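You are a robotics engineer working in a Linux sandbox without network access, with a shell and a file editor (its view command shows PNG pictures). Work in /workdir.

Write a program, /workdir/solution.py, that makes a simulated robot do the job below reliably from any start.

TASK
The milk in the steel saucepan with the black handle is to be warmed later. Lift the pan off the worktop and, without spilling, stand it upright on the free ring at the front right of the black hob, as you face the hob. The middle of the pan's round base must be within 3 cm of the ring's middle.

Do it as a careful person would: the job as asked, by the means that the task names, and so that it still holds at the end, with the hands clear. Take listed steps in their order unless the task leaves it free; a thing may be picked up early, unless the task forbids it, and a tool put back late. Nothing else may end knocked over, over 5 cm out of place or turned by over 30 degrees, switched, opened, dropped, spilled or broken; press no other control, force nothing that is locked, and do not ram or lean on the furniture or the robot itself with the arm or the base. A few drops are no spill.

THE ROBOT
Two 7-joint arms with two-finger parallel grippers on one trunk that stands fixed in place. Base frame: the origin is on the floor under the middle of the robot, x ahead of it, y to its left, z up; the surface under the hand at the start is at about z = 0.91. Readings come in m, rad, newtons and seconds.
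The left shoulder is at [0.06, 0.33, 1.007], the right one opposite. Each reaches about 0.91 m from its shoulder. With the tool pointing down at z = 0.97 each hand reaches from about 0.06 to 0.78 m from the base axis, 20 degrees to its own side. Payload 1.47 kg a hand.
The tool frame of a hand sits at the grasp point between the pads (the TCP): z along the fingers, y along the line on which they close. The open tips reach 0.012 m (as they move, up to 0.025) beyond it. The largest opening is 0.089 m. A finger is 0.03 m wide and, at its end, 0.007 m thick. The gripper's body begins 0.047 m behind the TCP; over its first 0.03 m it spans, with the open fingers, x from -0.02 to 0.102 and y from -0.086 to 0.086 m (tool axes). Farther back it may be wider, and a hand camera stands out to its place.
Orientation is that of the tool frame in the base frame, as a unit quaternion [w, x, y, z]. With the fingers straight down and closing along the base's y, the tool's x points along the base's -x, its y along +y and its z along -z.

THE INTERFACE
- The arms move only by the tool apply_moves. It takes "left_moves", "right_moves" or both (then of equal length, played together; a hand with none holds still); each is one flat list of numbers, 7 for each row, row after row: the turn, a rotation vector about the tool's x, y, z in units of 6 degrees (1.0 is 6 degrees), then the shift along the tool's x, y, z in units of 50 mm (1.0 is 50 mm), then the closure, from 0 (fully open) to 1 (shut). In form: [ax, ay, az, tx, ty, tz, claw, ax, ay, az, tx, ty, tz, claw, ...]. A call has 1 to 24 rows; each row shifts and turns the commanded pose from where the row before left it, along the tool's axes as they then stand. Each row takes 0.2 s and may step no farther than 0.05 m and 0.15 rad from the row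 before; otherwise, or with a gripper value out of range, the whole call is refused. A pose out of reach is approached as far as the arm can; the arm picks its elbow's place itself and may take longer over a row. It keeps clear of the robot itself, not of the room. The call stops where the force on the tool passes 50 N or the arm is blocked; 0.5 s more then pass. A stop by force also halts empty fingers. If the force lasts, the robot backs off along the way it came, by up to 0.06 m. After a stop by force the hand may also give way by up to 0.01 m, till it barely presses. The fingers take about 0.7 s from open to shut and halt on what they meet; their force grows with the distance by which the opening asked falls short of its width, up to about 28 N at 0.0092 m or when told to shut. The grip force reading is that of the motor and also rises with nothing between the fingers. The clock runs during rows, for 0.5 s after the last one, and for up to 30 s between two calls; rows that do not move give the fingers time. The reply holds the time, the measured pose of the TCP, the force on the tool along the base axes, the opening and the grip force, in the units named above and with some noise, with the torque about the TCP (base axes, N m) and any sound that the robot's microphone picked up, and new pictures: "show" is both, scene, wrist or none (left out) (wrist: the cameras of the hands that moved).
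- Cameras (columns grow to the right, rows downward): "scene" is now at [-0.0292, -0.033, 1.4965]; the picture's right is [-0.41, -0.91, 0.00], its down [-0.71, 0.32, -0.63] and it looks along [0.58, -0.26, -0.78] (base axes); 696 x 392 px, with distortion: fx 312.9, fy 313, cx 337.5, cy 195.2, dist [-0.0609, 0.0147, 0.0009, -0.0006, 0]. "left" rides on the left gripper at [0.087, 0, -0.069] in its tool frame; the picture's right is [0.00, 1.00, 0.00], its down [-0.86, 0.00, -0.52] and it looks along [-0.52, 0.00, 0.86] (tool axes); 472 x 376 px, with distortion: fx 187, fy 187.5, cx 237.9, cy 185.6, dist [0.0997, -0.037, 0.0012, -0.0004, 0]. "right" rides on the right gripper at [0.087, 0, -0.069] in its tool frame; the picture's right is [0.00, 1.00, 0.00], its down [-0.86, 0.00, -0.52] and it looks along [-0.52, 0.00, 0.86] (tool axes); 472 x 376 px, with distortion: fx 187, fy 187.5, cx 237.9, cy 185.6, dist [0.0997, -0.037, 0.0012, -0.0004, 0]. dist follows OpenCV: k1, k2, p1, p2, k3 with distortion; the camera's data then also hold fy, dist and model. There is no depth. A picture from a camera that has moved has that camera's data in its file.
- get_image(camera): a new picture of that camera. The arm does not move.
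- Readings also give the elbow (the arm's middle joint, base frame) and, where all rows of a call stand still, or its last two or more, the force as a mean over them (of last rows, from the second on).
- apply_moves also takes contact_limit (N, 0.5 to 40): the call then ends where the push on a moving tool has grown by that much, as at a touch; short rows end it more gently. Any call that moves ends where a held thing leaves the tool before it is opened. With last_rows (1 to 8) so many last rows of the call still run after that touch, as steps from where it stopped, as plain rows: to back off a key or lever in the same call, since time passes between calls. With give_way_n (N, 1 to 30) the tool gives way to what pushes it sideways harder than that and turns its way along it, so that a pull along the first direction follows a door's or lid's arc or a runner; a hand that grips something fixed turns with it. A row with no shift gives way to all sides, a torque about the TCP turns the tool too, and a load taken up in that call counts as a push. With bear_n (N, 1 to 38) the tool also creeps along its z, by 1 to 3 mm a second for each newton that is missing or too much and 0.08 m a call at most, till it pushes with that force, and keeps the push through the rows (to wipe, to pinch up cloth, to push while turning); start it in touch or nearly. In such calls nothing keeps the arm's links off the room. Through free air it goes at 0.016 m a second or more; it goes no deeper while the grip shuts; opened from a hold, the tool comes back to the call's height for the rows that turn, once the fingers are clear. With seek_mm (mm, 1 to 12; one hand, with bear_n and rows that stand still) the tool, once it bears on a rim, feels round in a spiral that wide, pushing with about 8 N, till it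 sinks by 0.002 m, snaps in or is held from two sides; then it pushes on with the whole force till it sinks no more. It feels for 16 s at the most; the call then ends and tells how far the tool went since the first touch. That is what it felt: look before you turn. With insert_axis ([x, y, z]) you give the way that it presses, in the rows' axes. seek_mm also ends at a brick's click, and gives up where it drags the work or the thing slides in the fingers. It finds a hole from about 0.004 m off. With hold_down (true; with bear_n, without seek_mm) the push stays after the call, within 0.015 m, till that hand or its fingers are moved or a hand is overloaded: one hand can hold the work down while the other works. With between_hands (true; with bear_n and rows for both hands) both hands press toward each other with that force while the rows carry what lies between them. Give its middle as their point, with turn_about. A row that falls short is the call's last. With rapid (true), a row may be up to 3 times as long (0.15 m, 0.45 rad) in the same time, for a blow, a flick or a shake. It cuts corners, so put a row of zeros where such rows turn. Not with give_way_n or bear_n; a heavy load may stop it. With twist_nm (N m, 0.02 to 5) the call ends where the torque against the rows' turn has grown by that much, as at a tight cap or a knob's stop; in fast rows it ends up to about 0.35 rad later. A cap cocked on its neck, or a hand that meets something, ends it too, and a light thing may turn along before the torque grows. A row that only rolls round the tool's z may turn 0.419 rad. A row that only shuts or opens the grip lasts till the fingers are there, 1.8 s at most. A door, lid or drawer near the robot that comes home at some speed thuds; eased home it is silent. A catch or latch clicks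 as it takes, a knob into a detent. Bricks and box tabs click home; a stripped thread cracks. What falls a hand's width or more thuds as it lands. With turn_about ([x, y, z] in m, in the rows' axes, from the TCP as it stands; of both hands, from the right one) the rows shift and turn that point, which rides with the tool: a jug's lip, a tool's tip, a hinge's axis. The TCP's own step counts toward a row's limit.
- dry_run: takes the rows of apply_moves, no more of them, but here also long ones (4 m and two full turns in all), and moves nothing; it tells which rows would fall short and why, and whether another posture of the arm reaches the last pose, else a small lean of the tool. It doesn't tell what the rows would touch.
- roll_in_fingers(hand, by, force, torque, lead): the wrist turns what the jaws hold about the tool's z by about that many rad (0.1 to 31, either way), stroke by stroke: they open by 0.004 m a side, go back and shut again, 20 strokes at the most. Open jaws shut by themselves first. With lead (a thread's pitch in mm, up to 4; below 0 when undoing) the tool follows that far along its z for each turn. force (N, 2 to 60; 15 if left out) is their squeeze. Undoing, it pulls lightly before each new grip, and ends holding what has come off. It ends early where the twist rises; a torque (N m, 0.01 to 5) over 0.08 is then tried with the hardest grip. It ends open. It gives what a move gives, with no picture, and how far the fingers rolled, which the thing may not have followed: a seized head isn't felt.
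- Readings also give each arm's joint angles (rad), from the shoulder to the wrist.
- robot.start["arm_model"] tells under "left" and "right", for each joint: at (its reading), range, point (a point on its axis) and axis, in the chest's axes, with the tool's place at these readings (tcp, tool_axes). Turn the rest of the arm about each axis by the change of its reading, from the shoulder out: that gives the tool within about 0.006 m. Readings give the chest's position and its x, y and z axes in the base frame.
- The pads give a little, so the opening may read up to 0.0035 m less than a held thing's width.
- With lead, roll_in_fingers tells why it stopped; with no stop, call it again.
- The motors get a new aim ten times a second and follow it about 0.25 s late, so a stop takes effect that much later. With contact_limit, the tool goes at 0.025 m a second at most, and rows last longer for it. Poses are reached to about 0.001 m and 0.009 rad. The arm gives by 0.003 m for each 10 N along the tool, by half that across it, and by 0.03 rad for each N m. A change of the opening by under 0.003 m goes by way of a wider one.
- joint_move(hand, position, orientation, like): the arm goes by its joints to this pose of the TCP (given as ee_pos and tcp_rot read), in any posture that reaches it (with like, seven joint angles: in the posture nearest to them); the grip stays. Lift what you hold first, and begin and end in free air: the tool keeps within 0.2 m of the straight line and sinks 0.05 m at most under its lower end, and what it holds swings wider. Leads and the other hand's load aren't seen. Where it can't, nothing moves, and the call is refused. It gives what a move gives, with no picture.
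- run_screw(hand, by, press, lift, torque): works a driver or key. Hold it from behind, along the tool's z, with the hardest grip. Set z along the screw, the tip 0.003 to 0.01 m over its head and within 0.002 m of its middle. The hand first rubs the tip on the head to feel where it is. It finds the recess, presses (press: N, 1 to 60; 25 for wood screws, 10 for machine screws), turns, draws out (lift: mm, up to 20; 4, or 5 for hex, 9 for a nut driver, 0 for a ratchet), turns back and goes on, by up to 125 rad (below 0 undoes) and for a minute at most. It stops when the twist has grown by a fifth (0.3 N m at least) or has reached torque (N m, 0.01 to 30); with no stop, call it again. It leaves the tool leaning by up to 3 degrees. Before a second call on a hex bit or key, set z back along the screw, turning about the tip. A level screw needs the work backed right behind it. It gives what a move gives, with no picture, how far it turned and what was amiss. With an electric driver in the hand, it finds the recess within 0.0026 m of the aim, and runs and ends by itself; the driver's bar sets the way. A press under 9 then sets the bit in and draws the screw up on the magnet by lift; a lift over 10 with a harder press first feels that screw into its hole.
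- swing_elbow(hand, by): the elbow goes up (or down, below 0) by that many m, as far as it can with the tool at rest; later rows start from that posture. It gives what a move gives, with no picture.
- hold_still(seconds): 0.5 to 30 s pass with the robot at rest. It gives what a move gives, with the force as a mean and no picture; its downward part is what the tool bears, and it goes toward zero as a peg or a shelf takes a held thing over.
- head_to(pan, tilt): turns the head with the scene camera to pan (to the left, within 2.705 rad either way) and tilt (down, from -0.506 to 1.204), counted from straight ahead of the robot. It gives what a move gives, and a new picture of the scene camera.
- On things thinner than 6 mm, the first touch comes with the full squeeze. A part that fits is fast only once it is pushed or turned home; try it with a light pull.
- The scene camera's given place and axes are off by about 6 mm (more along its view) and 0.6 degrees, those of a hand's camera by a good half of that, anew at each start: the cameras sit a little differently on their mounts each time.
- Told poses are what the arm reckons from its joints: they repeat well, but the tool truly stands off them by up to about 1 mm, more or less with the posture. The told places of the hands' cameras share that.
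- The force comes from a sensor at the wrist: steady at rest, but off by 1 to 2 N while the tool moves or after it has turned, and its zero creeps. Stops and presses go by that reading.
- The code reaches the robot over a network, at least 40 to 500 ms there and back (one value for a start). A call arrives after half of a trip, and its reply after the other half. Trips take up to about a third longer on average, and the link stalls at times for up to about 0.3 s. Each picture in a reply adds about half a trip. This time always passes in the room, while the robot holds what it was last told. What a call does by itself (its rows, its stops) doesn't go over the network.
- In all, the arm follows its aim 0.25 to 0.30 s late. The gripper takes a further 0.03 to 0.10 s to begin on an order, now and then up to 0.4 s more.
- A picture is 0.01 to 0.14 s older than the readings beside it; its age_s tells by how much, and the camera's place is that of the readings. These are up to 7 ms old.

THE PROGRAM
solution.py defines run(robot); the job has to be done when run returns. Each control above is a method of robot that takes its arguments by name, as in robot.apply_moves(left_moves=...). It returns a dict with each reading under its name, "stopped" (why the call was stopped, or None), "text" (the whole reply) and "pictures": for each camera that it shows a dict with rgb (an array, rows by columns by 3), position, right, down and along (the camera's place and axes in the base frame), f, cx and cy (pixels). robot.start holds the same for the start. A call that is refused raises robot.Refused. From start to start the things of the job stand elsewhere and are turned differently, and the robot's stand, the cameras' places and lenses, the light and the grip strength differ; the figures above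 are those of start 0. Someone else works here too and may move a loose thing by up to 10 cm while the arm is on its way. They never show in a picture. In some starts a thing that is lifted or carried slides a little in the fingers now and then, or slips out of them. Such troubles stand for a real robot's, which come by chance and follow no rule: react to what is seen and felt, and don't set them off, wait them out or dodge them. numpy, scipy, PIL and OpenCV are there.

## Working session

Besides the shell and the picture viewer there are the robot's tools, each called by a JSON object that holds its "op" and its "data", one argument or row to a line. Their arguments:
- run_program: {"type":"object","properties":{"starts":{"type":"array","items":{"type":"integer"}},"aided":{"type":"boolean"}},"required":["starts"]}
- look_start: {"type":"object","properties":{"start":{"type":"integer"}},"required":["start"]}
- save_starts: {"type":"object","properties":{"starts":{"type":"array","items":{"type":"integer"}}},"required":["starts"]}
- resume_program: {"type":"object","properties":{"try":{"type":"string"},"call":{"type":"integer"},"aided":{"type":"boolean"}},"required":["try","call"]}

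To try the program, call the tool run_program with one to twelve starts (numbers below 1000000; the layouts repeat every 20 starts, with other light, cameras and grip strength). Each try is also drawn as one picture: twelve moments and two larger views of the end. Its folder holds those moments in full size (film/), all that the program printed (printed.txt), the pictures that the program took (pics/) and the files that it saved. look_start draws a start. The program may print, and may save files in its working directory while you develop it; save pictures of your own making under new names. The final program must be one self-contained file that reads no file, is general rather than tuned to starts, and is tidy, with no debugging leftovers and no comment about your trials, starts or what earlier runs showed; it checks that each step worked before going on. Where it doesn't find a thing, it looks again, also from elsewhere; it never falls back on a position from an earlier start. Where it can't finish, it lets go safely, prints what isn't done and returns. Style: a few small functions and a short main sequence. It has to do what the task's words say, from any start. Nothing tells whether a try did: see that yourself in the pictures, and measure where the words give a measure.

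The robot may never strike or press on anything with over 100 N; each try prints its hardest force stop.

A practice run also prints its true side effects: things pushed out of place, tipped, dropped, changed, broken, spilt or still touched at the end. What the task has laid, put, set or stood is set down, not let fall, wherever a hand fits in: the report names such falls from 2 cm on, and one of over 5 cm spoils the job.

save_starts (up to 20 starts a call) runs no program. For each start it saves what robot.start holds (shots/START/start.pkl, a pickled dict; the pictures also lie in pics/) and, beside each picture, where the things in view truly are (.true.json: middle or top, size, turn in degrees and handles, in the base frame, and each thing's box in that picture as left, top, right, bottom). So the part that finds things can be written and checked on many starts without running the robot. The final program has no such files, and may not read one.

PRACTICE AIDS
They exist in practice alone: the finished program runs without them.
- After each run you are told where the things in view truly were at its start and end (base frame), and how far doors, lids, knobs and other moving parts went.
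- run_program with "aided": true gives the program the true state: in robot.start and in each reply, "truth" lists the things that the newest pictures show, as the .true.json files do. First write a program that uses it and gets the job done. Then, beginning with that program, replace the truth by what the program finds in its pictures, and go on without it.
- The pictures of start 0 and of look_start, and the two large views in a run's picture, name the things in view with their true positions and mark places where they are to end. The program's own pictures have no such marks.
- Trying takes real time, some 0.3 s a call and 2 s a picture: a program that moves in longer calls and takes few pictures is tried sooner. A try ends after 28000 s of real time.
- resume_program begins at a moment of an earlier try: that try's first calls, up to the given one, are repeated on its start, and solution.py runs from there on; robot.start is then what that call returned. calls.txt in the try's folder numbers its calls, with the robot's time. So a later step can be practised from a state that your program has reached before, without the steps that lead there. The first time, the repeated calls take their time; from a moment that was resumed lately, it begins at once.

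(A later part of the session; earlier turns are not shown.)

View /workdir/runs/023_start647/film.png

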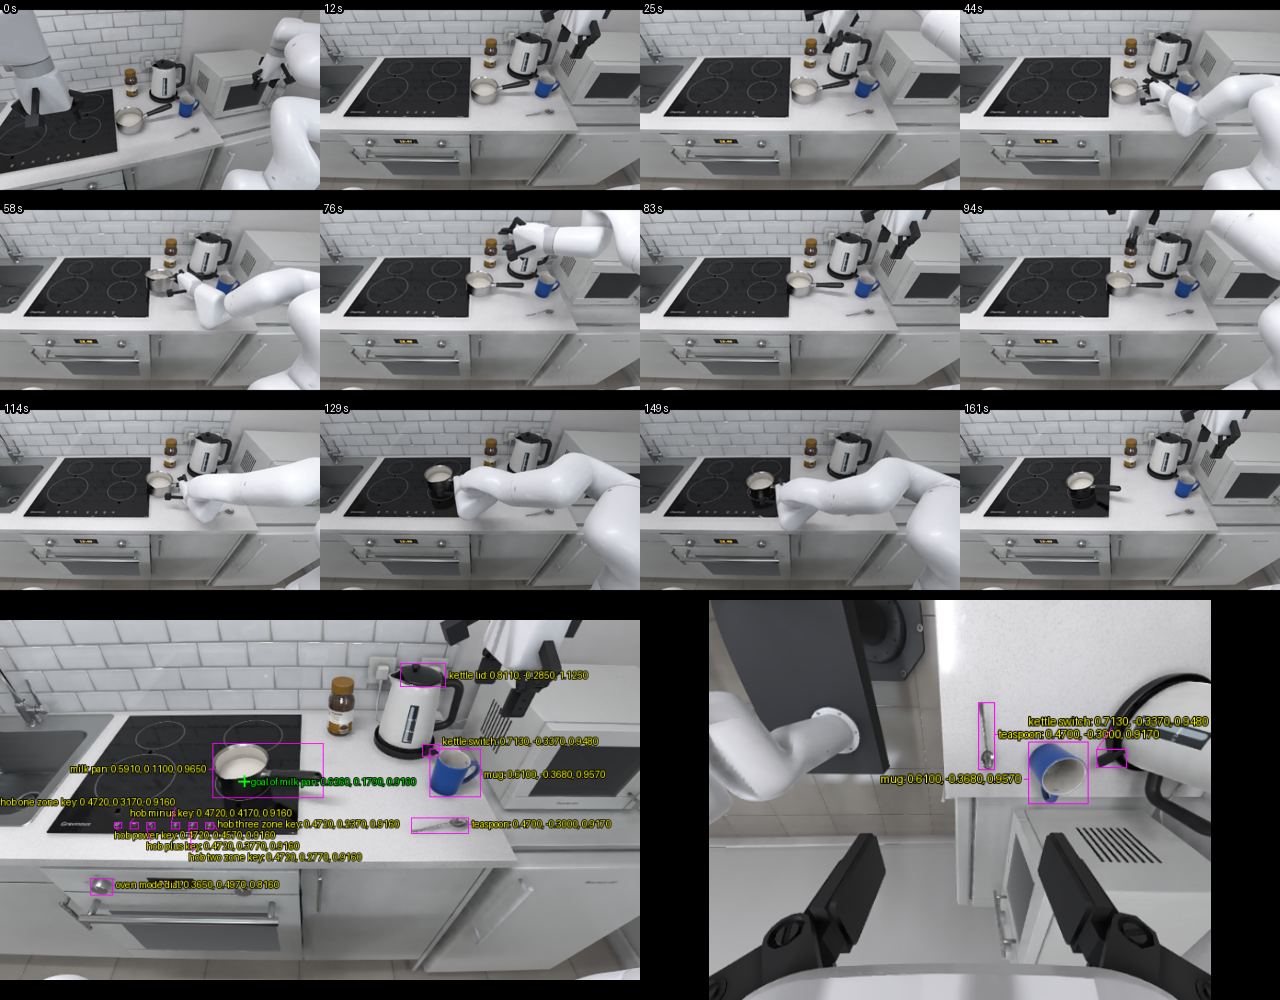

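```bash
cd /workdir && md5sum solution.py && wc -l solution.py && cat dev/err.py
```

```text
2536cd4cde2c9eccb2bce4a0999651e3  solution.py
550 solution.py
import sys,numpy as np
for line in sys.stdin:
    s,x,y,yaw,rx,ry=map(float,line.split()); a=np.radians(yaw)
    base=np.array([x,y])-0.075*np.array([np.cos(a),np.sin(a)])+0.003*np.array([-np.sin(a),np.cos(a)])
    print(int(s),'%.0f mm off, turned %d deg'%(1e3*np.linalg.norm(base-[rx,ry]),abs(yaw+90)))
```

{"op": "run_program", "data": {
  "starts": [710,731,752,773,794,815,836,857,878,899]
}}

```text
start 710: the program ran to its end; ended at 110 s after 58 calls; force stops 0; side effects: none; picture: runs/024_start710/film.png
truly, at the start (base frame, m): milk pan middle [0.548, -0.165, 0.959], turned -90.0 degrees; hob front right ring top [0.577, 0.129, 0.916], turned -90.0 degrees; hob two zone key middle [0.422, 0.226, 0.916], slid to -0.0 (shut 0.0, open 0.002); hob three zone key middle [0.422, 0.186, 0.916], slid to -0.0 (shut 0.0, open 0.002); hob one zone key middle [0.422, 0.266, 0.916], slid to -0.0 (shut 0.0, open 0.002); hob four zone key middle [0.422, 0.146, 0.916], slid to -0.0 (shut 0.0, open 0.002); microwave door middle [0.536, -0.744, 0.991], turned to 0.0 degrees (shut 0.0, open 100.0); hob plus key middle [0.422, 0.326, 0.916], slid to -0.0 (shut 0.0, open 0.002); hob minus key middle [0.422, 0.366, 0.916], slid to -0.0 (shut 0.0, open 0.002); teaspoon middle [0.42, -0.35, 0.917], turned -80.0 degrees; hob power key middle [0.422, 0.406, 0.916], slid to -0.0 (shut 0.0, open 0.002); mug middle [0.56, -0.418, 0.957], turned -90.0 degrees; oven temperature dial middle [0.315, 0.107, 0.816], turned to 0.0 degrees (shut 0.0, open 260.0); microwave power dial middle [0.508, -0.974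, 1.044], turned to 180.0 degrees (shut 0.0, open 180.0); kettle switch middle [0.663, -0.388, 0.948], turned to 0.0 degrees (shut 0.0, open 14.0); oven mode dial middle [0.315, 0.447, 0.816], turned to 0.0 degrees (shut 0.0, open 270.0)
truly, at the end (base frame, m): milk pan middle [0.566, 0.052, 0.965], turned -91.0 degrees; hob front right ring top [0.577, 0.129, 0.916], turned -90.0 degrees; hob power key middle [0.422, 0.406, 0.916], slid to -0.0 (shut 0.0, open 0.002); hob minus key middle [0.422, 0.366, 0.916], slid to -0.0 (shut 0.0, open 0.002); hob plus key middle [0.422, 0.326, 0.916], slid to -0.0 (shut 0.0, open 0.002); teaspoon middle [0.42, -0.35, 0.917], turned -80.0 degrees; kettle lid middle [0.76, -0.336, 1.125], turned to -0.0 degrees (shut 0.0, open 82.0); mug middle [0.56, -0.418, 0.957], turned -90.0 degrees; hob one zone key middle [0.422, 0.266, 0.916], slid to -0.0 (shut 0.0, open 0.002); oven mode dial middle [0.315, 0.447, 0.816], turned to 0.0 degrees (shut 0.0, open 270.0); hob two zone key middle [0.422, 0.226, 0.916], slid to -0.0 (shut 0.0, open 0.002); kettle switch middle [0.663, -0.388, 0.948], turned to 0.0 degrees (shut 0.0, open 14.0); hob three zone key middle [0.422, 0.186, 0.916], slid to -0.0 (shut 0.0, open 0.002)
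truly, parts that move: hob two zone key slides from 0 (shut) to 2 (open) mm: -0 at the start, -0 to -0 on the way, -0 at the end; hob three zone key slides from 0 (shut) to 2 (open) mm: -0 at the start, -0 to -0 on the way, -0 at the end; hob one zone key slides from 0 (shut) to 2 (open) mm: -0 at the start, -0 to -0 on the way, -0 at the end; hob four zone key slides from 0 (shut) to 2 (open) mm: -0 at the start, -0 to -0 on the way, -0 at the end; microwave door turns from 0 (shut) to 100 (open) degrees: 0 at the start, 0 to 0 on the way, 0 at the end; hob plus key slides from 0 (shut) to 2 (open) mm: -0 at the start, -0 to -0 on the way, -0 at the end; hob minus key slides from 0 (shut) to 2 (open) mm: -0 at the start, -0 to -0 on the way, -0 at the end; hob power key slides from 0 (shut) to 2 (open) mm: -0 at the start, -0 to -0 on the way, -0 at the end
Starting over: the pan is no longer where it was.
Done: the pan stands 5 mm from the middle of the ring.

start 731: the program ran to its end; ended at 80 s after 51 calls; force stops 0; side effects: none; picture: runs/024_start731/film.png
truly, at the start (base frame, m): milk pan middle [0.536, -0.197, 0.959], turned -90.0 degrees; hob front right ring top [0.577, 0.129, 0.916], turned -90.0 degrees; hob four zone key middle [0.422, 0.146, 0.916], slid to -0.0 (shut 0.0, open 0.002); hob three zone key middle [0.422, 0.186, 0.916], slid to -0.0 (shut 0.0, open 0.002); hob two zone key middle [0.422, 0.226, 0.916], slid to -0.0 (shut 0.0, open 0.002); hob one zone key middle [0.422, 0.266, 0.916], slid to -0.0 (shut 0.0, open 0.002); hob plus key middle [0.422, 0.326, 0.916], slid to -0.0 (shut 0.0, open 0.002); teaspoon middle [0.42, -0.35, 0.917], turned -80.0 degrees; hob minus key middle [0.422, 0.366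, 0.916], slid to -0.0 (shut 0.0, open 0.002); oven temperature dial middle [0.315, 0.107, 0.816], turned to 0.0 degrees (shut 0.0, open 260.0); hob power key middle [0.422, 0.406, 0.916], slid to -0.0 (shut 0.0, open 0.002); mug middle [0.56, -0.418, 0.957], turned -90.0 degrees; kettle lid middle [0.76, -0.336, 1.125], turned to -0.0 degrees (shut 0.0, open 82.0); kettle switch middle [0.663, -0.388, 0.948], turned to 0.0 degrees (shut 0.0, open 14.0)
truly, at the end (base frame, m): milk pan middle [0.57, 0.052, 0.965], turned -91.0 degrees; hob front right ring top [0.577, 0.129, 0.916], turned -90.0 degrees; hob power key middle [0.422, 0.406, 0.916], slid to -0.0 (shut 0.0, open 0.002); hob minus key middle [0.422, 0.366, 0.916], slid to -0.0 (shut 0.0, open 0.002); hob plus key middle [0.422, 0.326, 0.916], slid to -0.0 (shut 0.0, open 0.002); teaspoon middle [0.42, -0.35, 0.917], turned -80.0 degrees; kettle lid middle [0.76, -0.336, 1.125], turned to -0.0 degrees (shut 0.0, open 82.0); mug middle [0.56, -0.418, 0.957], turned -90.0 degrees; hob one zone key middle [0.422, 0.266, 0.916], slid to -0.0 (shut 0.0, open 0.002); oven mode dial middle [0.315, 0.447, 0.816], turned to 0.0 degrees (shut 0.0, open 270.0); hob two zone key middle [0.422, 0.226, 0.916], slid to -0.0 (shut 0.0, open 0.002); kettle switch middle [0.663, -0.388, 0.948], turned to 0.0 degrees (shut 0.0, open 14.0); hob three zone key middle [0.422, 0.186, 0.916], slid to -0.0 (shut 0.0, open 0.002)
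truly, parts that move: hob four zone key slides from 0 (shut) to 2 (open) mm: -0 at the start, -0 to -0 on the way, -0 at the end; hob three zone key slides from 0 (shut) to 2 (open) mm: -0 at the start, -0 to -0 on the way, -0 at the end; hob two zone key slides from 0 (shut) to 2 (open) mm: -0 at the start, -0 to -0 on the way, -0 at the end; hob one zone key slides from 0 (shut) to 2 (open) mm: -0 at the start, -0 to -0 on the way, -0 at the end; hob plus key slides from 0 (shut) to 2 (open) mm: -0 at the start, -0 to -0 on the way, -0 at the end; hob minus key slides from 0 (shut) to 2 (open) mm: -0 at the start, -0 to -0 on the way, -0 at the end; oven temperature dial turns from 0 (shut) to 260 (open) degrees: 0 at the start, 0 to 0 on the way, 0 at the end; hob power key slides from 0 (shut) to 2 (open) mm: -0 at the start, -0 to -0 on the way, -0 at the end
Done: the pan stands 3 mm from the middle of the ring.

start 752: the program ran to its end; ended at 94 s after 49 calls; force stops 0; side effects: none; picture: runs/024_start752/film.png
truly, at the start (base frame, m): milk pan middle [0.548, -0.233, 0.959], turned -90.0 degrees; hob front right ring top [0.577, 0.079, 0.916], turned -90.0 degrees; hob three zone key middle [0.422, 0.136, 0.916], slid to -0.0 (shut 0.0, open 0.002); hob two zone key middle [0.422, 0.176, 0.916], slid to -0.0 (shut 0.0, open 0.002); hob four zone key middle [0.422, 0.096, 0.916], slid to -0.0 (shut 0.0, open 0.002); hob one zone key middle [0.422, 0.216, 0.916], slid to -0.0 (shut 0.0, open 0.002); hob plus key middle [0.422, 0.276, 0.916], slid to -0.0 (shut 0.0, open 0.002); hob minus key middle [0.422, 0.316, 0.916], slid to -0.0 (shut 0.0, open 0.002); hob power key middle [0.422, 0.356, 0.916], slid to -0.0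 (shut 0.0, open 0.002); oven temperature dial middle [0.315, 0.057, 0.816], turned to 0.0 degrees (shut 0.0, open 260.0); teaspoon middle [0.42, -0.4, 0.917], turned -80.0 degrees; mug middle [0.56, -0.468, 0.957], turned -90.0 degrees; oven mode dial middle [0.315, 0.397, 0.816], turned to 0.0 degrees (shut 0.0, open 270.0)
truly, at the end (base frame, m): milk pan middle [0.569, 0.002, 0.965], turned -91.0 degrees; hob front right ring top [0.577, 0.079, 0.916], turned -90.0 degrees; hob power key middle [0.422, 0.356, 0.916], slid to -0.0 (shut 0.0, open 0.002); hob minus key middle [0.422, 0.316, 0.916], slid to -0.0 (shut 0.0, open 0.002); kettle lid middle [0.76, -0.386, 1.125], turned to -0.0 degrees (shut 0.0, open 82.0); hob plus key middle [0.422, 0.276, 0.916], slid to -0.0 (shut 0.0, open 0.002); teaspoon middle [0.42, -0.4, 0.917], turned -80.0 degrees; mug middle [0.56, -0.468, 0.957], turned -90.0 degrees; oven mode dial middle [0.315, 0.397, 0.816], turned to 0.0 degrees (shut 0.0, open 270.0); hob one zone key middle [0.422, 0.216, 0.916], slid to -0.0 (shut 0.0, open 0.002); kettle switch middle [0.663, -0.438, 0.948], turned to 0.0 degrees (shut 0.0, open 14.0)
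truly, parts that move: hob three zone key slides from 0 (shut) to 2 (open) mm: -0 at the start, -0 to -0 on the way, -0 at the end; hob two zone key slides from 0 (shut) to 2 (open) mm: -0 at the start, -0 to -0 on the way, -0 at the end; hob four zone key slides from 0 (shut) to 2 (open) mm: -0 at the start, -0 to -0 on the way, -0 at the end; hob one zone key slides from 0 (shut) to 2 (open) mm: -0 at the start, -0 to -0 on the way, -0 at the end; hob plus key slides from 0 (shut) to 2 (open) mm: -0 at the start, -0 to -0 on the way, -0 at the end; hob minus key slides from 0 (shut) to 2 (open) mm: -0 at the start, -0 to -0 on the way, -0 at the end; hob power key slides from 0 (shut) to 2 (open) mm: -0 at the start, -0 to -0 on the way, -0 at the end; oven temperature dial turns from 0 (shut) to 260 (open) degrees: 0 at the start, 0 to 0 on the way, 0 at the end
Done: the pan stands 4 mm from the middle of the ring.

start 773: the program ran to its end; ended at 84 s after 47 calls; force stops 0; side effects: none; picture: runs/024_start773/film.png
truly, at the start (base frame, m): milk pan middle [0.625, -0.177, 0.959], turned -90.0 degrees; hob front right ring top [0.627, 0.129, 0.916], turned -90.0 degrees; hob four zone key middle [0.472, 0.146, 0.916], slid to -0.0 (shut 0.0, open 0.002); hob three zone key middle [0.472, 0.186, 0.916], slid to -0.0 (shut 0.0, open 0.002); hob two zone key middle [0.472, 0.226, 0.916], slid to -0.0 (shut 0.0, open 0.002); hob one zone key middle [0.472, 0.266, 0.916], slid to -0.0 (shut 0.0, open 0.002); hob plus key middle [0.472, 0.326, 0.916], slid to -0.0 (shut 0.0, open 0.002); hob minus key middle [0.472, 0.366, 0.916], slid to -0.0 (shut 0.0, open 0.002); oven temperature dial middle [0.365, 0.107, 0.816], turned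 to 0.0 degrees (shut 0.0, open 260.0); hob power key middle [0.472, 0.406, 0.916], slid to -0.0 (shut 0.0, open 0.002); teaspoon middle [0.47, -0.35, 0.917], turned -80.0 degrees; mug middle [0.61, -0.418, 0.957], turned -90.0 degrees; oven mode dial middle [0.365, 0.447, 0.816], turned to 0.0 degrees (shut 0.0, open 270.0)
truly, at the end (base frame, m): milk pan middle [0.619, 0.053, 0.965], turned -96.0 degrees; hob front right ring top [0.627, 0.129, 0.916], turned -90.0 degrees; hob power key middle [0.472, 0.406, 0.916], slid to -0.0 (shut 0.0, open 0.002); hob minus key middle [0.472, 0.366, 0.916], slid to -0.0 (shut 0.0, open 0.002); teaspoon middle [0.47, -0.35, 0.917], turned -80.0 degrees; hob plus key middle [0.472, 0.326, 0.916], slid to -0.0 (shut 0.0, open 0.002); mug middle [0.61, -0.418, 0.957], turned -90.0 degrees; oven mode dial middle [0.365, 0.447, 0.816], turned to 0.0 degrees (shut 0.0, open 270.0); hob one zone key middle [0.472, 0.266, 0.916], slid to -0.0 (shut 0.0, open 0.002); kettle lid middle [0.81, -0.336, 1.125], turned to -0.0 degrees (shut 0.0, open 82.0); hob two zone key middle [0.472, 0.226, 0.916], slid to -0.0 (shut 0.0, open 0.002)
truly, parts that move: hob four zone key slides from 0 (shut) to 2 (open) mm: -0 at the start, -0 to -0 on the way, -0 at the end; hob three zone key slides from 0 (shut) to 2 (open) mm: -0 at the start, -0 to -0 on the way, -0 at the end; hob two zone key slides from 0 (shut) to 2 (open) mm: -0 at the start, -0 to -0 on the way, -0 at the end; hob one zone key slides from 0 (shut) to 2 (open) mm: -0 at the start, -0 to -0 on the way, -0 at the end; hob plus key slides from 0 (shut) to 2 (open) mm: -0 at the start, -0 to -0 on the way, -0 at the end; hob minus key slides from 0 (shut) to 2 (open)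 mm: -0 at the start, -0 to -0 on the way, -0 at the end; oven temperature dial turns from 0 (shut) to 260 (open) degrees: 0 at the start, 0 to 0 on the way, 0 at the end; hob power key slides from 0 (shut) to 2 (open) mm: -0 at the start, -0 to -0 on the way, -0 at the end
Done: the pan stands 1 mm from the middle of the ring.

start 794: the program ran to its end; ended at 94 s after 46 calls; force stops 0; side effects: none; picture: runs/024_start794/film.png
truly, at the start (base frame, m): milk pan middle [0.582, -0.2, 0.959], turned -90.0 degrees; hob front right ring top [0.626, 0.129, 0.916], turned -90.0 degrees; hob three zone key middle [0.472, 0.187, 0.916], slid to -0.0 (shut 0.0, open 0.002); hob four zone key middle [0.472, 0.147, 0.916], slid to -0.0 (shut 0.0, open 0.002); hob two zone key middle [0.472, 0.227, 0.916], slid to -0.0 (shut 0.0, open 0.002); hob one zone key middle [0.472, 0.267, 0.916], slid to -0.0 (shut 0.0, open 0.002); hob plus key middle [0.472, 0.327, 0.916], slid to -0.0 (shut 0.0, open 0.002); hob minus key middle [0.472, 0.367, 0.916], slid to -0.0 (shut 0.0, open 0.002); oven temperature dial middle [0.365, 0.107, 0.816], turned to 0.0 degrees (shut 0.0, open 260.0); microwave door middle [0.586, -0.744, 0.991], turned to 0.0 degrees (shut 0.0, open 100.0); hob power key middle [0.472, 0.407, 0.916], slid to -0.0 (shut 0.0, open 0.002); teaspoon middle [0.47, -0.35, 0.917], turned -80.0 degrees; mug middle [0.61, -0.418, 0.957], turned -90.0 degrees; oven mode dial middle [0.365, 0.447, 0.816], turned to 0.0 degrees (shut 0.0, open 270.0); microwave power dial middle [0.558, -0.973, 1.044], turned to 180.0 degrees (shut 0.0, open 180.0)
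truly, at the end (base frame, m): milk pan middle [0.625, 0.056, 0.965], turned -91.0 degrees; hob front right ring top [0.626, 0.129, 0.916], turned -90.0 degrees; hob power key middle [0.472, 0.407, 0.916], slid to -0.0 (shut 0.0, open 0.002); hob minus key middle [0.472, 0.367, 0.916], slid to -0.0 (shut 0.0, open 0.002); teaspoon middle [0.47, -0.35, 0.917], turned -80.0 degrees; hob plus key middle [0.472, 0.327, 0.916], slid to -0.0 (shut 0.0, open 0.002); mug middle [0.61, -0.418, 0.957], turned -90.0 degrees; oven mode dial middle [0.365, 0.447, 0.816], turned to 0.0 degrees (shut 0.0, open 270.0); hob one zone key middle [0.472, 0.267, 0.916], slid to -0.0 (shut 0.0, open 0.002); kettle lid middle [0.811, -0.335, 1.125], turned to -0.0 degrees (shut 0.0, open 82.0); hob two zone key middle [0.472, 0.227, 0.916], slid to -0.0 (shut 0.0, open 0.002)
truly, parts that move: hob three zone key slides from 0 (shut) to 2 (open) mm: -0 at the start, -0 to -0 on the way, -0 at the end; hob four zone key slides from 0 (shut) to 2 (open) mm: -0 at the start, -0 to -0 on the way, -0 at the end; hob two zone key slides from 0 (shut) to 2 (open) mm: -0 at the start, -0 to -0 on the way, -0 at the end; hob one zone key slides from 0 (shut) to 2 (open) mm: -0 at the start, -0 to -0 on the way, -0 at the end; hob plus key slides from 0 (shut) to 2 (open) mm: -0 at the start, -0 to -0 on the way, -0 at the end; hob minus key slides from 0 (shut) to 2 (open) mm: -0 at the start, -0 to -0 on the way, -0 at the end; oven temperature dial turns from 0 (shut) to 260 (open) degrees: 0 at the start, 0 to 0 on the way, 0 at the end; microwave door turns from 0 (shut) to 100 (open) degrees: 0 at the start, 0 to 0 on the way, 0 at the end
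Done: the pan stands 3 mm from the middle of the ring.

start 815: the program ran to its end; ended at 89 s after 47 calls; force stops 0; side effects: none; picture: runs/024_start815/film.png
truly, at the start (base frame, m): milk pan middle [0.523, -0.188, 0.959], turned -90.0 degrees; hob front right ring top [0.527, 0.129, 0.916], turned -90.0 degrees; hob four zone key middle [0.372, 0.147, 0.916], slid to -0.0 (shut 0.0, open 0.002); hob three zone key middle [0.372, 0.187, 0.916], slid to -0.0 (shut 0.0, open 0.002); microwave door middle [0.486, -0.744, 0.991], turned to 0.0 degrees (shut 0.0, open 100.0); hob two zone key middle [0.372, 0.227, 0.916], slid to -0.0 (shut 0.0, open 0.002); hob one zone key middle [0.372, 0.267, 0.916], slid to -0.0 (shut 0.0, open 0.002); hob plus key middle [0.372, 0.327, 0.916], slid to -0.0 (shut 0.0, open 0.002); mug middle [0.51, -0.418, 0.957], turned -90.0 degrees; teaspoon middle [0.37, -0.35, 0.917], turned -80.0 degrees; hob minus key middle [0.372, 0.367, 0.916], slid to -0.0 (shut 0.0, open 0.002); oven temperature dial middle [0.265, 0.107, 0.816], turned to 0.0 degrees (shut 0.0, open 260.0); hob power key middle [0.372, 0.407, 0.916], slid to -0.0 (shut 0.0, open 0.002); kettle switch middle [0.613, -0.388, 0.948], turned to 0.0 degrees (shut 0.0, open 14.0); microwave turntable middle [0.651, -0.753, 0.898], turned to 0.0 degrees (shut 0.0, open 90.0); microwave timer dial middle [0.458, -0.974, 0.947], turned to 0.0 degrees (shut 0.0, open 300.0)
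truly, at the end (base frame, m): milk pan middle [0.524, 0.055, 0.965], turned -91.0 degrees; hob front right ring top [0.527, 0.129, 0.916], turned -90.0 degrees; hob power key middle [0.372, 0.407, 0.916], slid to -0.0 (shut 0.0, open 0.002); kettle lid middle [0.71, -0.336, 1.125], turned to -0.0 degrees (shut 0.0, open 82.0); hob minus key middle [0.372, 0.367, 0.916], slid to -0.0 (shut 0.0, open 0.002); hob plus key middle [0.372, 0.327, 0.916], slid to -0.0 (shut 0.0, open 0.002); mug middle [0.51, -0.418, 0.957], turned -90.0 degrees; teaspoon middle [0.37, -0.35, 0.917], turned -80.0 degrees; hob one zone key middle [0.372, 0.267, 0.916], slid to -0.0 (shut 0.0, open 0.002); kettle switch middle [0.613, -0.388, 0.948], turned to 0.0 degrees (shut 0.0, open 14.0); oven mode dial middle [0.265, 0.447, 0.816], turned to 0.0 degrees (shut 0.0, open 270.0); hob two zone key middle [0.372, 0.227, 0.916], slid to -0.0 (shut 0.0, open 0.002); kettle middle [0.71, -0.364, 1.024], turned -90.0 degrees; lid middle [0.77, -0.14, 1.063], turned -90.0 degrees; hob three zone key middle [0.372, 0.187, 0.916], slid to -0.0 (shut 0.0, open 0.002)
truly, parts that move: hob four zone key slides from 0 (shut) to 2 (open) mm: -0 at the start, -0 to -0 on the way, -0 at the end; hob three zone key slides from 0 (shut) to 2 (open) mm: -0 at the start, -0 to -0 on the way, -0 at the end; microwave door turns from 0 (shut) to 100 (open) degrees: 0 at the start, 0 to 0 on the way, 0 at the end; hob two zone key slides from 0 (shut) to 2 (open) mm: -0 at the start, -0 to -0 on the way, -0 at the end; hob one zone key slides from 0 (shut) to 2 (open) mm: -0 at the start, -0 to -0 on the way, -0 at the end; hob plus key slides from 0 (shut) to 2 (open) mm: -0 at the start, -0 to -0 on the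 way, -0 at the end; hob minus key slides from 0 (shut) to 2 (open) mm: -0 at the start, -0 to -0 on the way, -0 at the end; oven temperature dial turns from 0 (shut) to 260 (open) degrees: 0 at the start, 0 to 0 on the way, 0 at the end
Done: the pan stands 1 mm from the middle of the ring.

start 836: the program ran to its end; ended at 158 s after 84 calls; force stops 0; side effects: none; picture: runs/024_start836/film.png
truly, at the start (base frame, m): milk pan middle [0.488, -0.195, 0.959], turned -90.0 degrees; hob front right ring top [0.526, 0.129, 0.916], turned -90.0 degrees; hob four zone key middle [0.372, 0.147, 0.916], slid to -0.0 (shut 0.0, open 0.002); hob three zone key middle [0.372, 0.187, 0.916], slid to -0.0 (shut 0.0, open 0.002); hob two zone key middle [0.372, 0.227, 0.916], slid to -0.0 (shut 0.0, open 0.002); hob one zone key middle [0.372, 0.267, 0.916], slid to -0.0 (shut 0.0, open 0.002); hob plus key middle [0.372, 0.327, 0.916], slid to -0.0 (shut 0.0, open 0.002); hob minus key middle [0.372, 0.367, 0.916], slid to -0.0 (shut 0.0, open 0.002); teaspoon middle [0.37, -0.35, 0.917], turned -80.0 degrees; oven temperature dial middle [0.265, 0.107, 0.816], turned to 0.0 degrees (shut 0.0, open 260.0); hob power key middle [0.372, 0.407, 0.916], slid to -0.0 (shut 0.0, open 0.002); mug middle [0.51, -0.418, 0.957], turned -90.0 degrees; kettle lid middle [0.711, -0.335, 1.125], turned to -0.0 degrees (shut 0.0, open 82.0); lid middle [0.77, -0.14, 1.063], turned -90.0 degrees; kettle switch middle [0.613, -0.387, 0.948], turned to 0.0 degrees (shut 0.0, open 14.0); coffee jar middle [0.77, -0.14, 0.991], turned -90.0 degrees
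truly, at the end (base frame, m): milk pan middle [0.514, 0.057, 0.965], turned -101.0 degrees; hob front right ring top [0.526, 0.129, 0.916], turned -90.0 degrees; hob power key middle [0.372, 0.407, 0.916], slid to -0.0 (shut 0.0, open 0.002); kettle lid middle [0.711, -0.335, 1.125], turned to -0.0 degrees (shut 0.0, open 82.0); hob minus key middle [0.372, 0.367, 0.916], slid to -0.0 (shut 0.0, open 0.002); hob plus key middle [0.372, 0.327, 0.916], slid to -0.0 (shut 0.0, open 0.002); mug middle [0.51, -0.418, 0.957], turned -90.0 degrees; teaspoon middle [0.37, -0.35, 0.917], turned -80.0 degrees; hob one zone key middle [0.372, 0.267, 0.916], slid to -0.0 (shut 0.0, open 0.002); kettle switch middle [0.613, -0.387, 0.948], turned to 0.0 degrees (shut 0.0, open 14.0); oven mode dial middle [0.265, 0.447, 0.816], turned to 0.0 degrees (shut 0.0, open 270.0); hob two zone key middle [0.372, 0.227, 0.916], slid to -0.0 (shut 0.0, open 0.002); kettle middle [0.71, -0.363, 1.024], turned -90.0 degrees; lid middle [0.77, -0.14, 1.063], turned -90.0 degrees; hob three zone key middle [0.372, 0.187, 0.916], slid to -0.0 (shut 0.0, open 0.002)
truly, parts that move: hob four zone key slides from 0 (shut) to 2 (open) mm: -0 at the start, -0 to -0 on the way, -0 at the end; hob three zone key slides from 0 (shut) to 2 (open) mm: -0 at the start, -0 to -0 on the way, -0 at the end; hob two zone key slides from 0 (shut) to 2 (open) mm: -0 at the start, -0 to -0 on the way, -0 at the end; hob one zone key slides from 0 (shut) to 2 (open) mm: -0 at the start, -0 to -0 on the way, -0 at the end; hob plus key slides from 0 (shut) to 2 (open) mm: -0 at the start, -0 to -0 on the way, -0 at the end; hob minus key slides from 0 (shut) to 2 (open) mm: -0 at the start, -0 to -0 on the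 way, -0 at the end; oven temperature dial turns from 0 (shut) to 260 (open) degrees: 0 at the start, 0 to 0 on the way, 0 at the end; hob power key slides from 0 (shut) to 2 (open) mm: -0 at the start, -0 to -0 on the way, -0 at the end
Starting over: the pan has slipped in the fingers.
Done: the pan stands 4 mm from the middle of the ring.

start 857: the program ran to its end; ended at 84 s after 48 calls; force stops 0; side effects: none; picture: runs/024_start857/film.png
truly, at the start (base frame, m): milk pan middle [0.591, -0.165, 0.959], turned -90.0 degrees; hob front right ring top [0.626, 0.129, 0.916], turned -90.0 degrees; hob three zone key middle [0.472, 0.187, 0.916], slid to -0.0 (shut 0.0, open 0.002); hob four zone key middle [0.472, 0.147, 0.916], slid to -0.0 (shut 0.0, open 0.002); hob two zone key middle [0.472, 0.227, 0.916], slid to -0.0 (shut 0.0, open 0.002); hob one zone key middle [0.472, 0.267, 0.916], slid to -0.0 (shut 0.0, open 0.002); microwave door middle [0.586, -0.744, 0.991], turned to 0.0 degrees (shut 0.0, open 100.0); hob plus key middle [0.472, 0.327, 0.916], slid to -0.0 (shut 0.0, open 0.002); teaspoon middle [0.47, -0.35, 0.917], turned -80.0 degrees; hob minus key middle [0.472, 0.367, 0.916], slid to -0.0 (shut 0.0, open 0.002); hob power key middle [0.472, 0.407, 0.916], slid to -0.0 (shut 0.0, open 0.002); mug middle [0.61, -0.418, 0.957], turned -90.0 degrees; oven temperature dial middle [0.365, 0.107, 0.816], turned to 0.0 degrees (shut 0.0, open 260.0); microwave power dial middle [0.558, -0.973, 1.044], turned to 180.0 degrees (shut 0.0, open 180.0)
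truly, at the end (base frame, m): milk pan middle [0.619, 0.051, 0.965], turned -91.0 degrees; hob front right ring top [0.626, 0.129, 0.916], turned -90.0 degrees; hob power key middle [0.472, 0.407, 0.916], slid to -0.0 (shut 0.0, open 0.002); hob minus key middle [0.472, 0.367, 0.916], slid to -0.0 (shut 0.0, open 0.002); teaspoon middle [0.47, -0.35, 0.917], turned -80.0 degrees; hob plus key middle [0.472, 0.327, 0.916], slid to -0.0 (shut 0.0, open 0.002); mug middle [0.61, -0.418, 0.957], turned -90.0 degrees; oven mode dial middle [0.365, 0.447, 0.816], turned to 0.0 degrees (shut 0.0, open 270.0); hob one zone key middle [0.472, 0.267, 0.916], slid to -0.0 (shut 0.0, open 0.002); kettle lid middle [0.811, -0.335, 1.125], turned to -0.0 degrees (shut 0.0, open 82.0); hob two zone key middle [0.472, 0.227, 0.916], slid to -0.0 (shut 0.0, open 0.002)
truly, parts that move: hob three zone key slides from 0 (shut) to 2 (open) mm: -0 at the start, -0 to -0 on the way, -0 at the end; hob four zone key slides from 0 (shut) to 2 (open) mm: -0 at the start, -0 to -0 on the way, -0 at the end; hob two zone key slides from 0 (shut) to 2 (open) mm: -0 at the start, -0 to -0 on the way, -0 at the end; hob one zone key slides from 0 (shut) to 2 (open) mm: -0 at the start, -0 to -0 on the way, -0 at the end; microwave door turns from 0 (shut) to 100 (open) degrees: 0 at the start, 0 to 0 on the way, 0 at the end; hob plus key slides from 0 (shut) to 2 (open) mm: -0 at the start, -0 to -0 on the way, -0 at the end; hob minus key slides from 0 (shut) to 2 (open) mm: -0 at the start, -0 to -0 on the way, -0 at the end; hob power key slides from 0 (shut) to 2 (open) mm: -0 at the start, -0 to -0 on the way, -0 at the end
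Done: the pan stands 5 mm from the middle of the ring.

start 878: the program ran to its end; ended at 94 s after 49 calls; force stops 0; side effects: none; picture: runs/024_start878/film.png
truly, at the start (base frame, m): milk pan middle [0.633, -0.227, 0.959], turned -90.0 degrees; hob front right ring top [0.627, 0.079, 0.916], turned -90.0 degrees; hob three zone key middle [0.472, 0.136, 0.916], slid to -0.0 (shut 0.0, open 0.002); hob four zone key middle [0.472, 0.096, 0.916], slid to -0.0 (shut 0.0, open 0.002); hob two zone key middle [0.472, 0.176, 0.916], slid to -0.0 (shut 0.0, open 0.002); hob one zone key middle [0.472, 0.216, 0.916], slid to -0.0 (shut 0.0, open 0.002); hob plus key middle [0.472, 0.276, 0.916], slid to -0.0 (shut 0.0, open 0.002); hob minus key middle [0.472, 0.316, 0.916], slid to -0.0 (shut 0.0, open 0.002); oven temperature dial middle [0.365, 0.057, 0.816], turned to 0.0 degrees (shut 0.0, open 260.0); hob power key middle [0.472, 0.356, 0.916], slid to -0.0 (shut 0.0, open 0.002); teaspoon middle [0.47, -0.4, 0.917], turned -80.0 degrees; microwave door middle [0.586, -0.794, 0.991], turned to 0.0 degrees (shut 0.0, open 100.0); mug middle [0.61, -0.468, 0.957], turned -90.0 degrees; oven mode dial middle [0.365, 0.397, 0.816], turned to 0.0 degrees (shut 0.0, open 270.0)
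truly, at the end (base frame, m): milk pan middle [0.621, 0.002, 0.965], turned -91.0 degrees; hob front right ring top [0.627, 0.079, 0.916], turned -90.0 degrees; hob power key middle [0.472, 0.356, 0.916], slid to -0.0 (shut 0.0, open 0.002); hob minus key middle [0.472, 0.316, 0.916], slid to -0.0 (shut 0.0, open 0.002); teaspoon middle [0.47, -0.4, 0.917], turned -80.0 degrees; hob plus key middle [0.472, 0.276, 0.916], slid to -0.0 (shut 0.0, open 0.002); oven mode dial middle [0.365, 0.397, 0.816], turned to 0.0 degrees (shut 0.0, open 270.0); mug middle [0.61, -0.468, 0.957], turned -90.0 degrees; kettle lid middle [0.81, -0.386, 1.125], turned to -0.0 degrees (shut 0.0, open 82.0); hob one zone key middle [0.472, 0.216, 0.916], slid to -0.0 (shut 0.0, open 0.002)
truly, parts that move: hob three zone key slides from 0 (shut) to 2 (open) mm: -0 at the start, -0 to -0 on the way, -0 at the end; hob four zone key slides from 0 (shut) to 2 (open) mm: -0 at the start, -0 to -0 on the way, -0 at the end; hob two zone key slides from 0 (shut) to 2 (open) mm: -0 at the start, -0 to -0 on the way, -0 at the end; hob one zone key slides from 0 (shut) to 2 (open) mm: -0 at the start, -0 to -0 on the way, -0 at the end; hob plus key slides from 0 (shut) to 2 (open) mm: -0 at the start, -0 to -0 on the way, -0 at the end; hob minus key slides from 0 (shut) to 2 (open) mm: -0 at the start, -0 to -0 on the way, -0 at the end; oven temperature dial turns from 0 (shut) to 260 (open) degrees: 0 at the start, 0 to 0 on the way, 0 at the end; hob power key slides from 0 (shut) to 2 (open) mm: -0 at the start, -0 to -0 on the way, -0 at the end
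Done: the pan stands 1 mm from the middle of the ring.

start 899: the program ran to its end; ended at 84 s after 46 calls; force stops 0; side effects: none; picture: runs/024_start899/film.png
truly, at the start (base frame, m): milk pan middle [0.596, -0.196, 0.959], turned -90.0 degrees; hob front right ring top [0.627, 0.129, 0.916], turned -90.0 degrees; hob four zone key middle [0.472, 0.146, 0.916], slid to -0.0 (shut 0.0, open 0.002); hob three zone key middle [0.472, 0.186, 0.916], slid to -0.0 (shut 0.0, open 0.002); hob two zone key middle [0.472, 0.226, 0.916], slid to -0.0 (shut 0.0, open 0.002); microwave door middle [0.586, -0.744, 0.991], turned to 0.0 degrees (shut 0.0, open 100.0); hob one zone key middle [0.472, 0.266, 0.916], slid to -0.0 (shut 0.0, open 0.002); hob plus key middle [0.472, 0.326, 0.916], slid to -0.0 (shut 0.0, open 0.002); teaspoon middle [0.47, -0.35, 0.917], turned -80.0 degrees; hob minus key middle [0.472, 0.366, 0.916], slid to -0.0 (shut 0.0, open 0.002); mug middle [0.61, -0.418, 0.957], turned -90.0 degrees; oven temperature dial middle [0.365, 0.107, 0.816], turned to 0.0 degrees (shut 0.0, open 260.0); hob power key middle [0.472, 0.406, 0.916], slid to -0.0 (shut 0.0, open 0.002); microwave power dial middle [0.558, -0.974, 1.044], turned to 180.0 degrees (shut 0.0, open 180.0)
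truly, at the end (base frame, m): milk pan middle [0.626, 0.049, 0.965], turned -91.0 degrees; hob front right ring top [0.627, 0.129, 0.916], turned -90.0 degrees; hob power key middle [0.472, 0.406, 0.916], slid to -0.0 (shut 0.0, open 0.002); hob minus key middle [0.472, 0.366, 0.916], slid to -0.0 (shut 0.0, open 0.002); teaspoon middle [0.47, -0.35, 0.917], turned -80.0 degrees; hob plus key middle [0.472, 0.326, 0.916], slid to -0.0 (shut 0.0, open 0.002); mug middle [0.61, -0.418, 0.957], turned -90.0 degrees; oven mode dial middle [0.365, 0.447, 0.816], turned to 0.0 degrees (shut 0.0, open 270.0); hob one zone key middle [0.472, 0.266, 0.916], slid to -0.0 (shut 0.0, open 0.002); kettle lid middle [0.81, -0.336, 1.125], turned to -0.0 degrees (shut 0.0, open 82.0); hob two zone key middle [0.472, 0.226, 0.916], slid to -0.0 (shut 0.0, open 0.002)
truly, parts that move: hob four zone key slides from 0 (shut) to 2 (open) mm: -0 at the start, -0 to -0 on the way, -0 at the end; hob three zone key slides from 0 (shut) to 2 (open) mm: -0 at the start, -0 to -0 on the way, -0 at the end; hob two zone key slides from 0 (shut) to 2 (open) mm: -0 at the start, -0 to -0 on the way, -0 at the end; microwave door turns from 0 (shut) to 100 (open) degrees: 0 at the start, 0 to 0 on the way, 0 at the end; hob one zone key slides from 0 (shut) to 2 (open) mm: -0 at the start, -0 to -0 on the way, -0 at the end; hob plus key slides from 0 (shut) to 2 (open) mm: -0 at the start, -0 to -0 on the way, -0 at the end; hob minus key slides from 0 (shut) to 2 (open) mm: -0 at the start, -0 to -0 on the way, -0 at the end; oven temperature dial turns from 0 (shut) to 260 (open) degrees: 0 at the start, 0 to 0 on the way, 0 at the end
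Done: the pan stands 4 mm from the middle of the ring.
```

```bash
cd /workdir && python3 dev/err.py <<'EOF'
710 0.566 0.052 -91 0.577 0.129
731 0.570 0.052 -91 0.577 0.129
752 0.569 0.002 -91 0.577 0.079
773 0.619 0.053 -96 0.627 0.129
794 0.625 0.056 -91 0.626 0.129
815 0.524 0.055 -91 0.527 0.129
836 0.514 0.057 -101 0.526 0.129
857 0.619 0.051 -91 0.626 0.129
878 0.621 0.002 -91 0.627 0.079
899 0.626 0.049 -91 0.627 0.129
EOF
ls runs/024_start710 runs/024_start710/pics; cat runs/024_start710/printed.txt; cut -c1-200 runs/024_start710/calls.txt | head -70
```

```text
710 7 mm off, turned 1 deg
731 3 mm off, turned 1 deg
752 4 mm off, turned 1 deg
773 3 mm off, turned 6 deg
794 4 mm off, turned 1 deg
815 2 mm off, turned 1 deg
836 5 mm off, turned 11 deg
857 4 mm off, turned 1 deg
878 3 mm off, turned 1 deg
899 6 mm off, turned 1 deg
runs/024_start710:
calls.txt
film
film.png
pics
printed.txt
solution.py

runs/024_start710/pics:
000_left.json
000_left.png
000_right.json
000_right.png
000_scene.json
000_scene.png
007_scene.json
007_scene.png
008_scene.json
008_scene.png
009_right.json
009_right.png
011_scene.json
011_scene.png
017_scene.json
017_scene.png
018_right.json
018_right.png
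020_scene.json
020_scene.png
022_right.json
022_right.png
030_scene.json
030_scene.png
034_scene.json
034_scene.png
042_scene.json
042_scene.png
044_scene.json
044_scene.png
071_scene.json
071_scene.png
Starting over: the pan is no longer where it was.
Done: the pan stands 5 mm from the middle of the ring.
1 3.1 s apply_moves
2 3.5 s dry_run
3 5.5 s apply_moves
4 10.8 s joint_move
5 12.4 s head_to
6 15.6 s head_to
7 16.7 s get_image
8 19.6 s apply_moves
9 20.0 s get_image
10 20.7 s dry_run
11 22.8 s apply_moves
12 24.8 s joint_move
13 26.3 s apply_moves
14 27.8 s head_to
15 28.9 s get_image
16 31.7 s apply_moves
17 32.1 s get_image
18 33.8 s hold_still
19 34.1 s get_image
20 35.8 s dry_run
21 38.0 s apply_moves
22 41.7 s joint_move
23 42.1 s dry_run
24 52.5 s apply_moves
25 52.9 s get_image
26 55.2 s apply_moves
27 58.5 s apply_moves
28 58.9 s get_image
29 61.2 s apply_moves
30 64.0 s apply_moves
31 66.9 s apply_moves
32 69.8 s apply_moves
33 72.8 s apply_moves
34 73.1 s get_image
35 75.0 s apply_moves
36 75.3 s get_image
37 77.7 s apply_moves
38 78.8 s apply_moves
39 80.0 s apply_moves
40 81.3 s apply_moves
41 82.4 s apply_moves
42 83.5 s apply_moves
43 84.6 s apply_moves
44 85.8 s apply_moves
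45 86.9 s apply_moves
46 88.0 s apply_moves
47 89.2 s apply_moves
48 90.3 s apply_moves
49 91.4 s apply_moves
50 92.6 s apply_moves
51 97.7 s apply_moves
52 98.0 s dry_run
53 100.1 s apply_moves
54 100.5 s dry_run
55 103.4 s apply_moves
56 106.8 s joint_move
57 108.7 s apply_moves
58 110.1 s head_to
```

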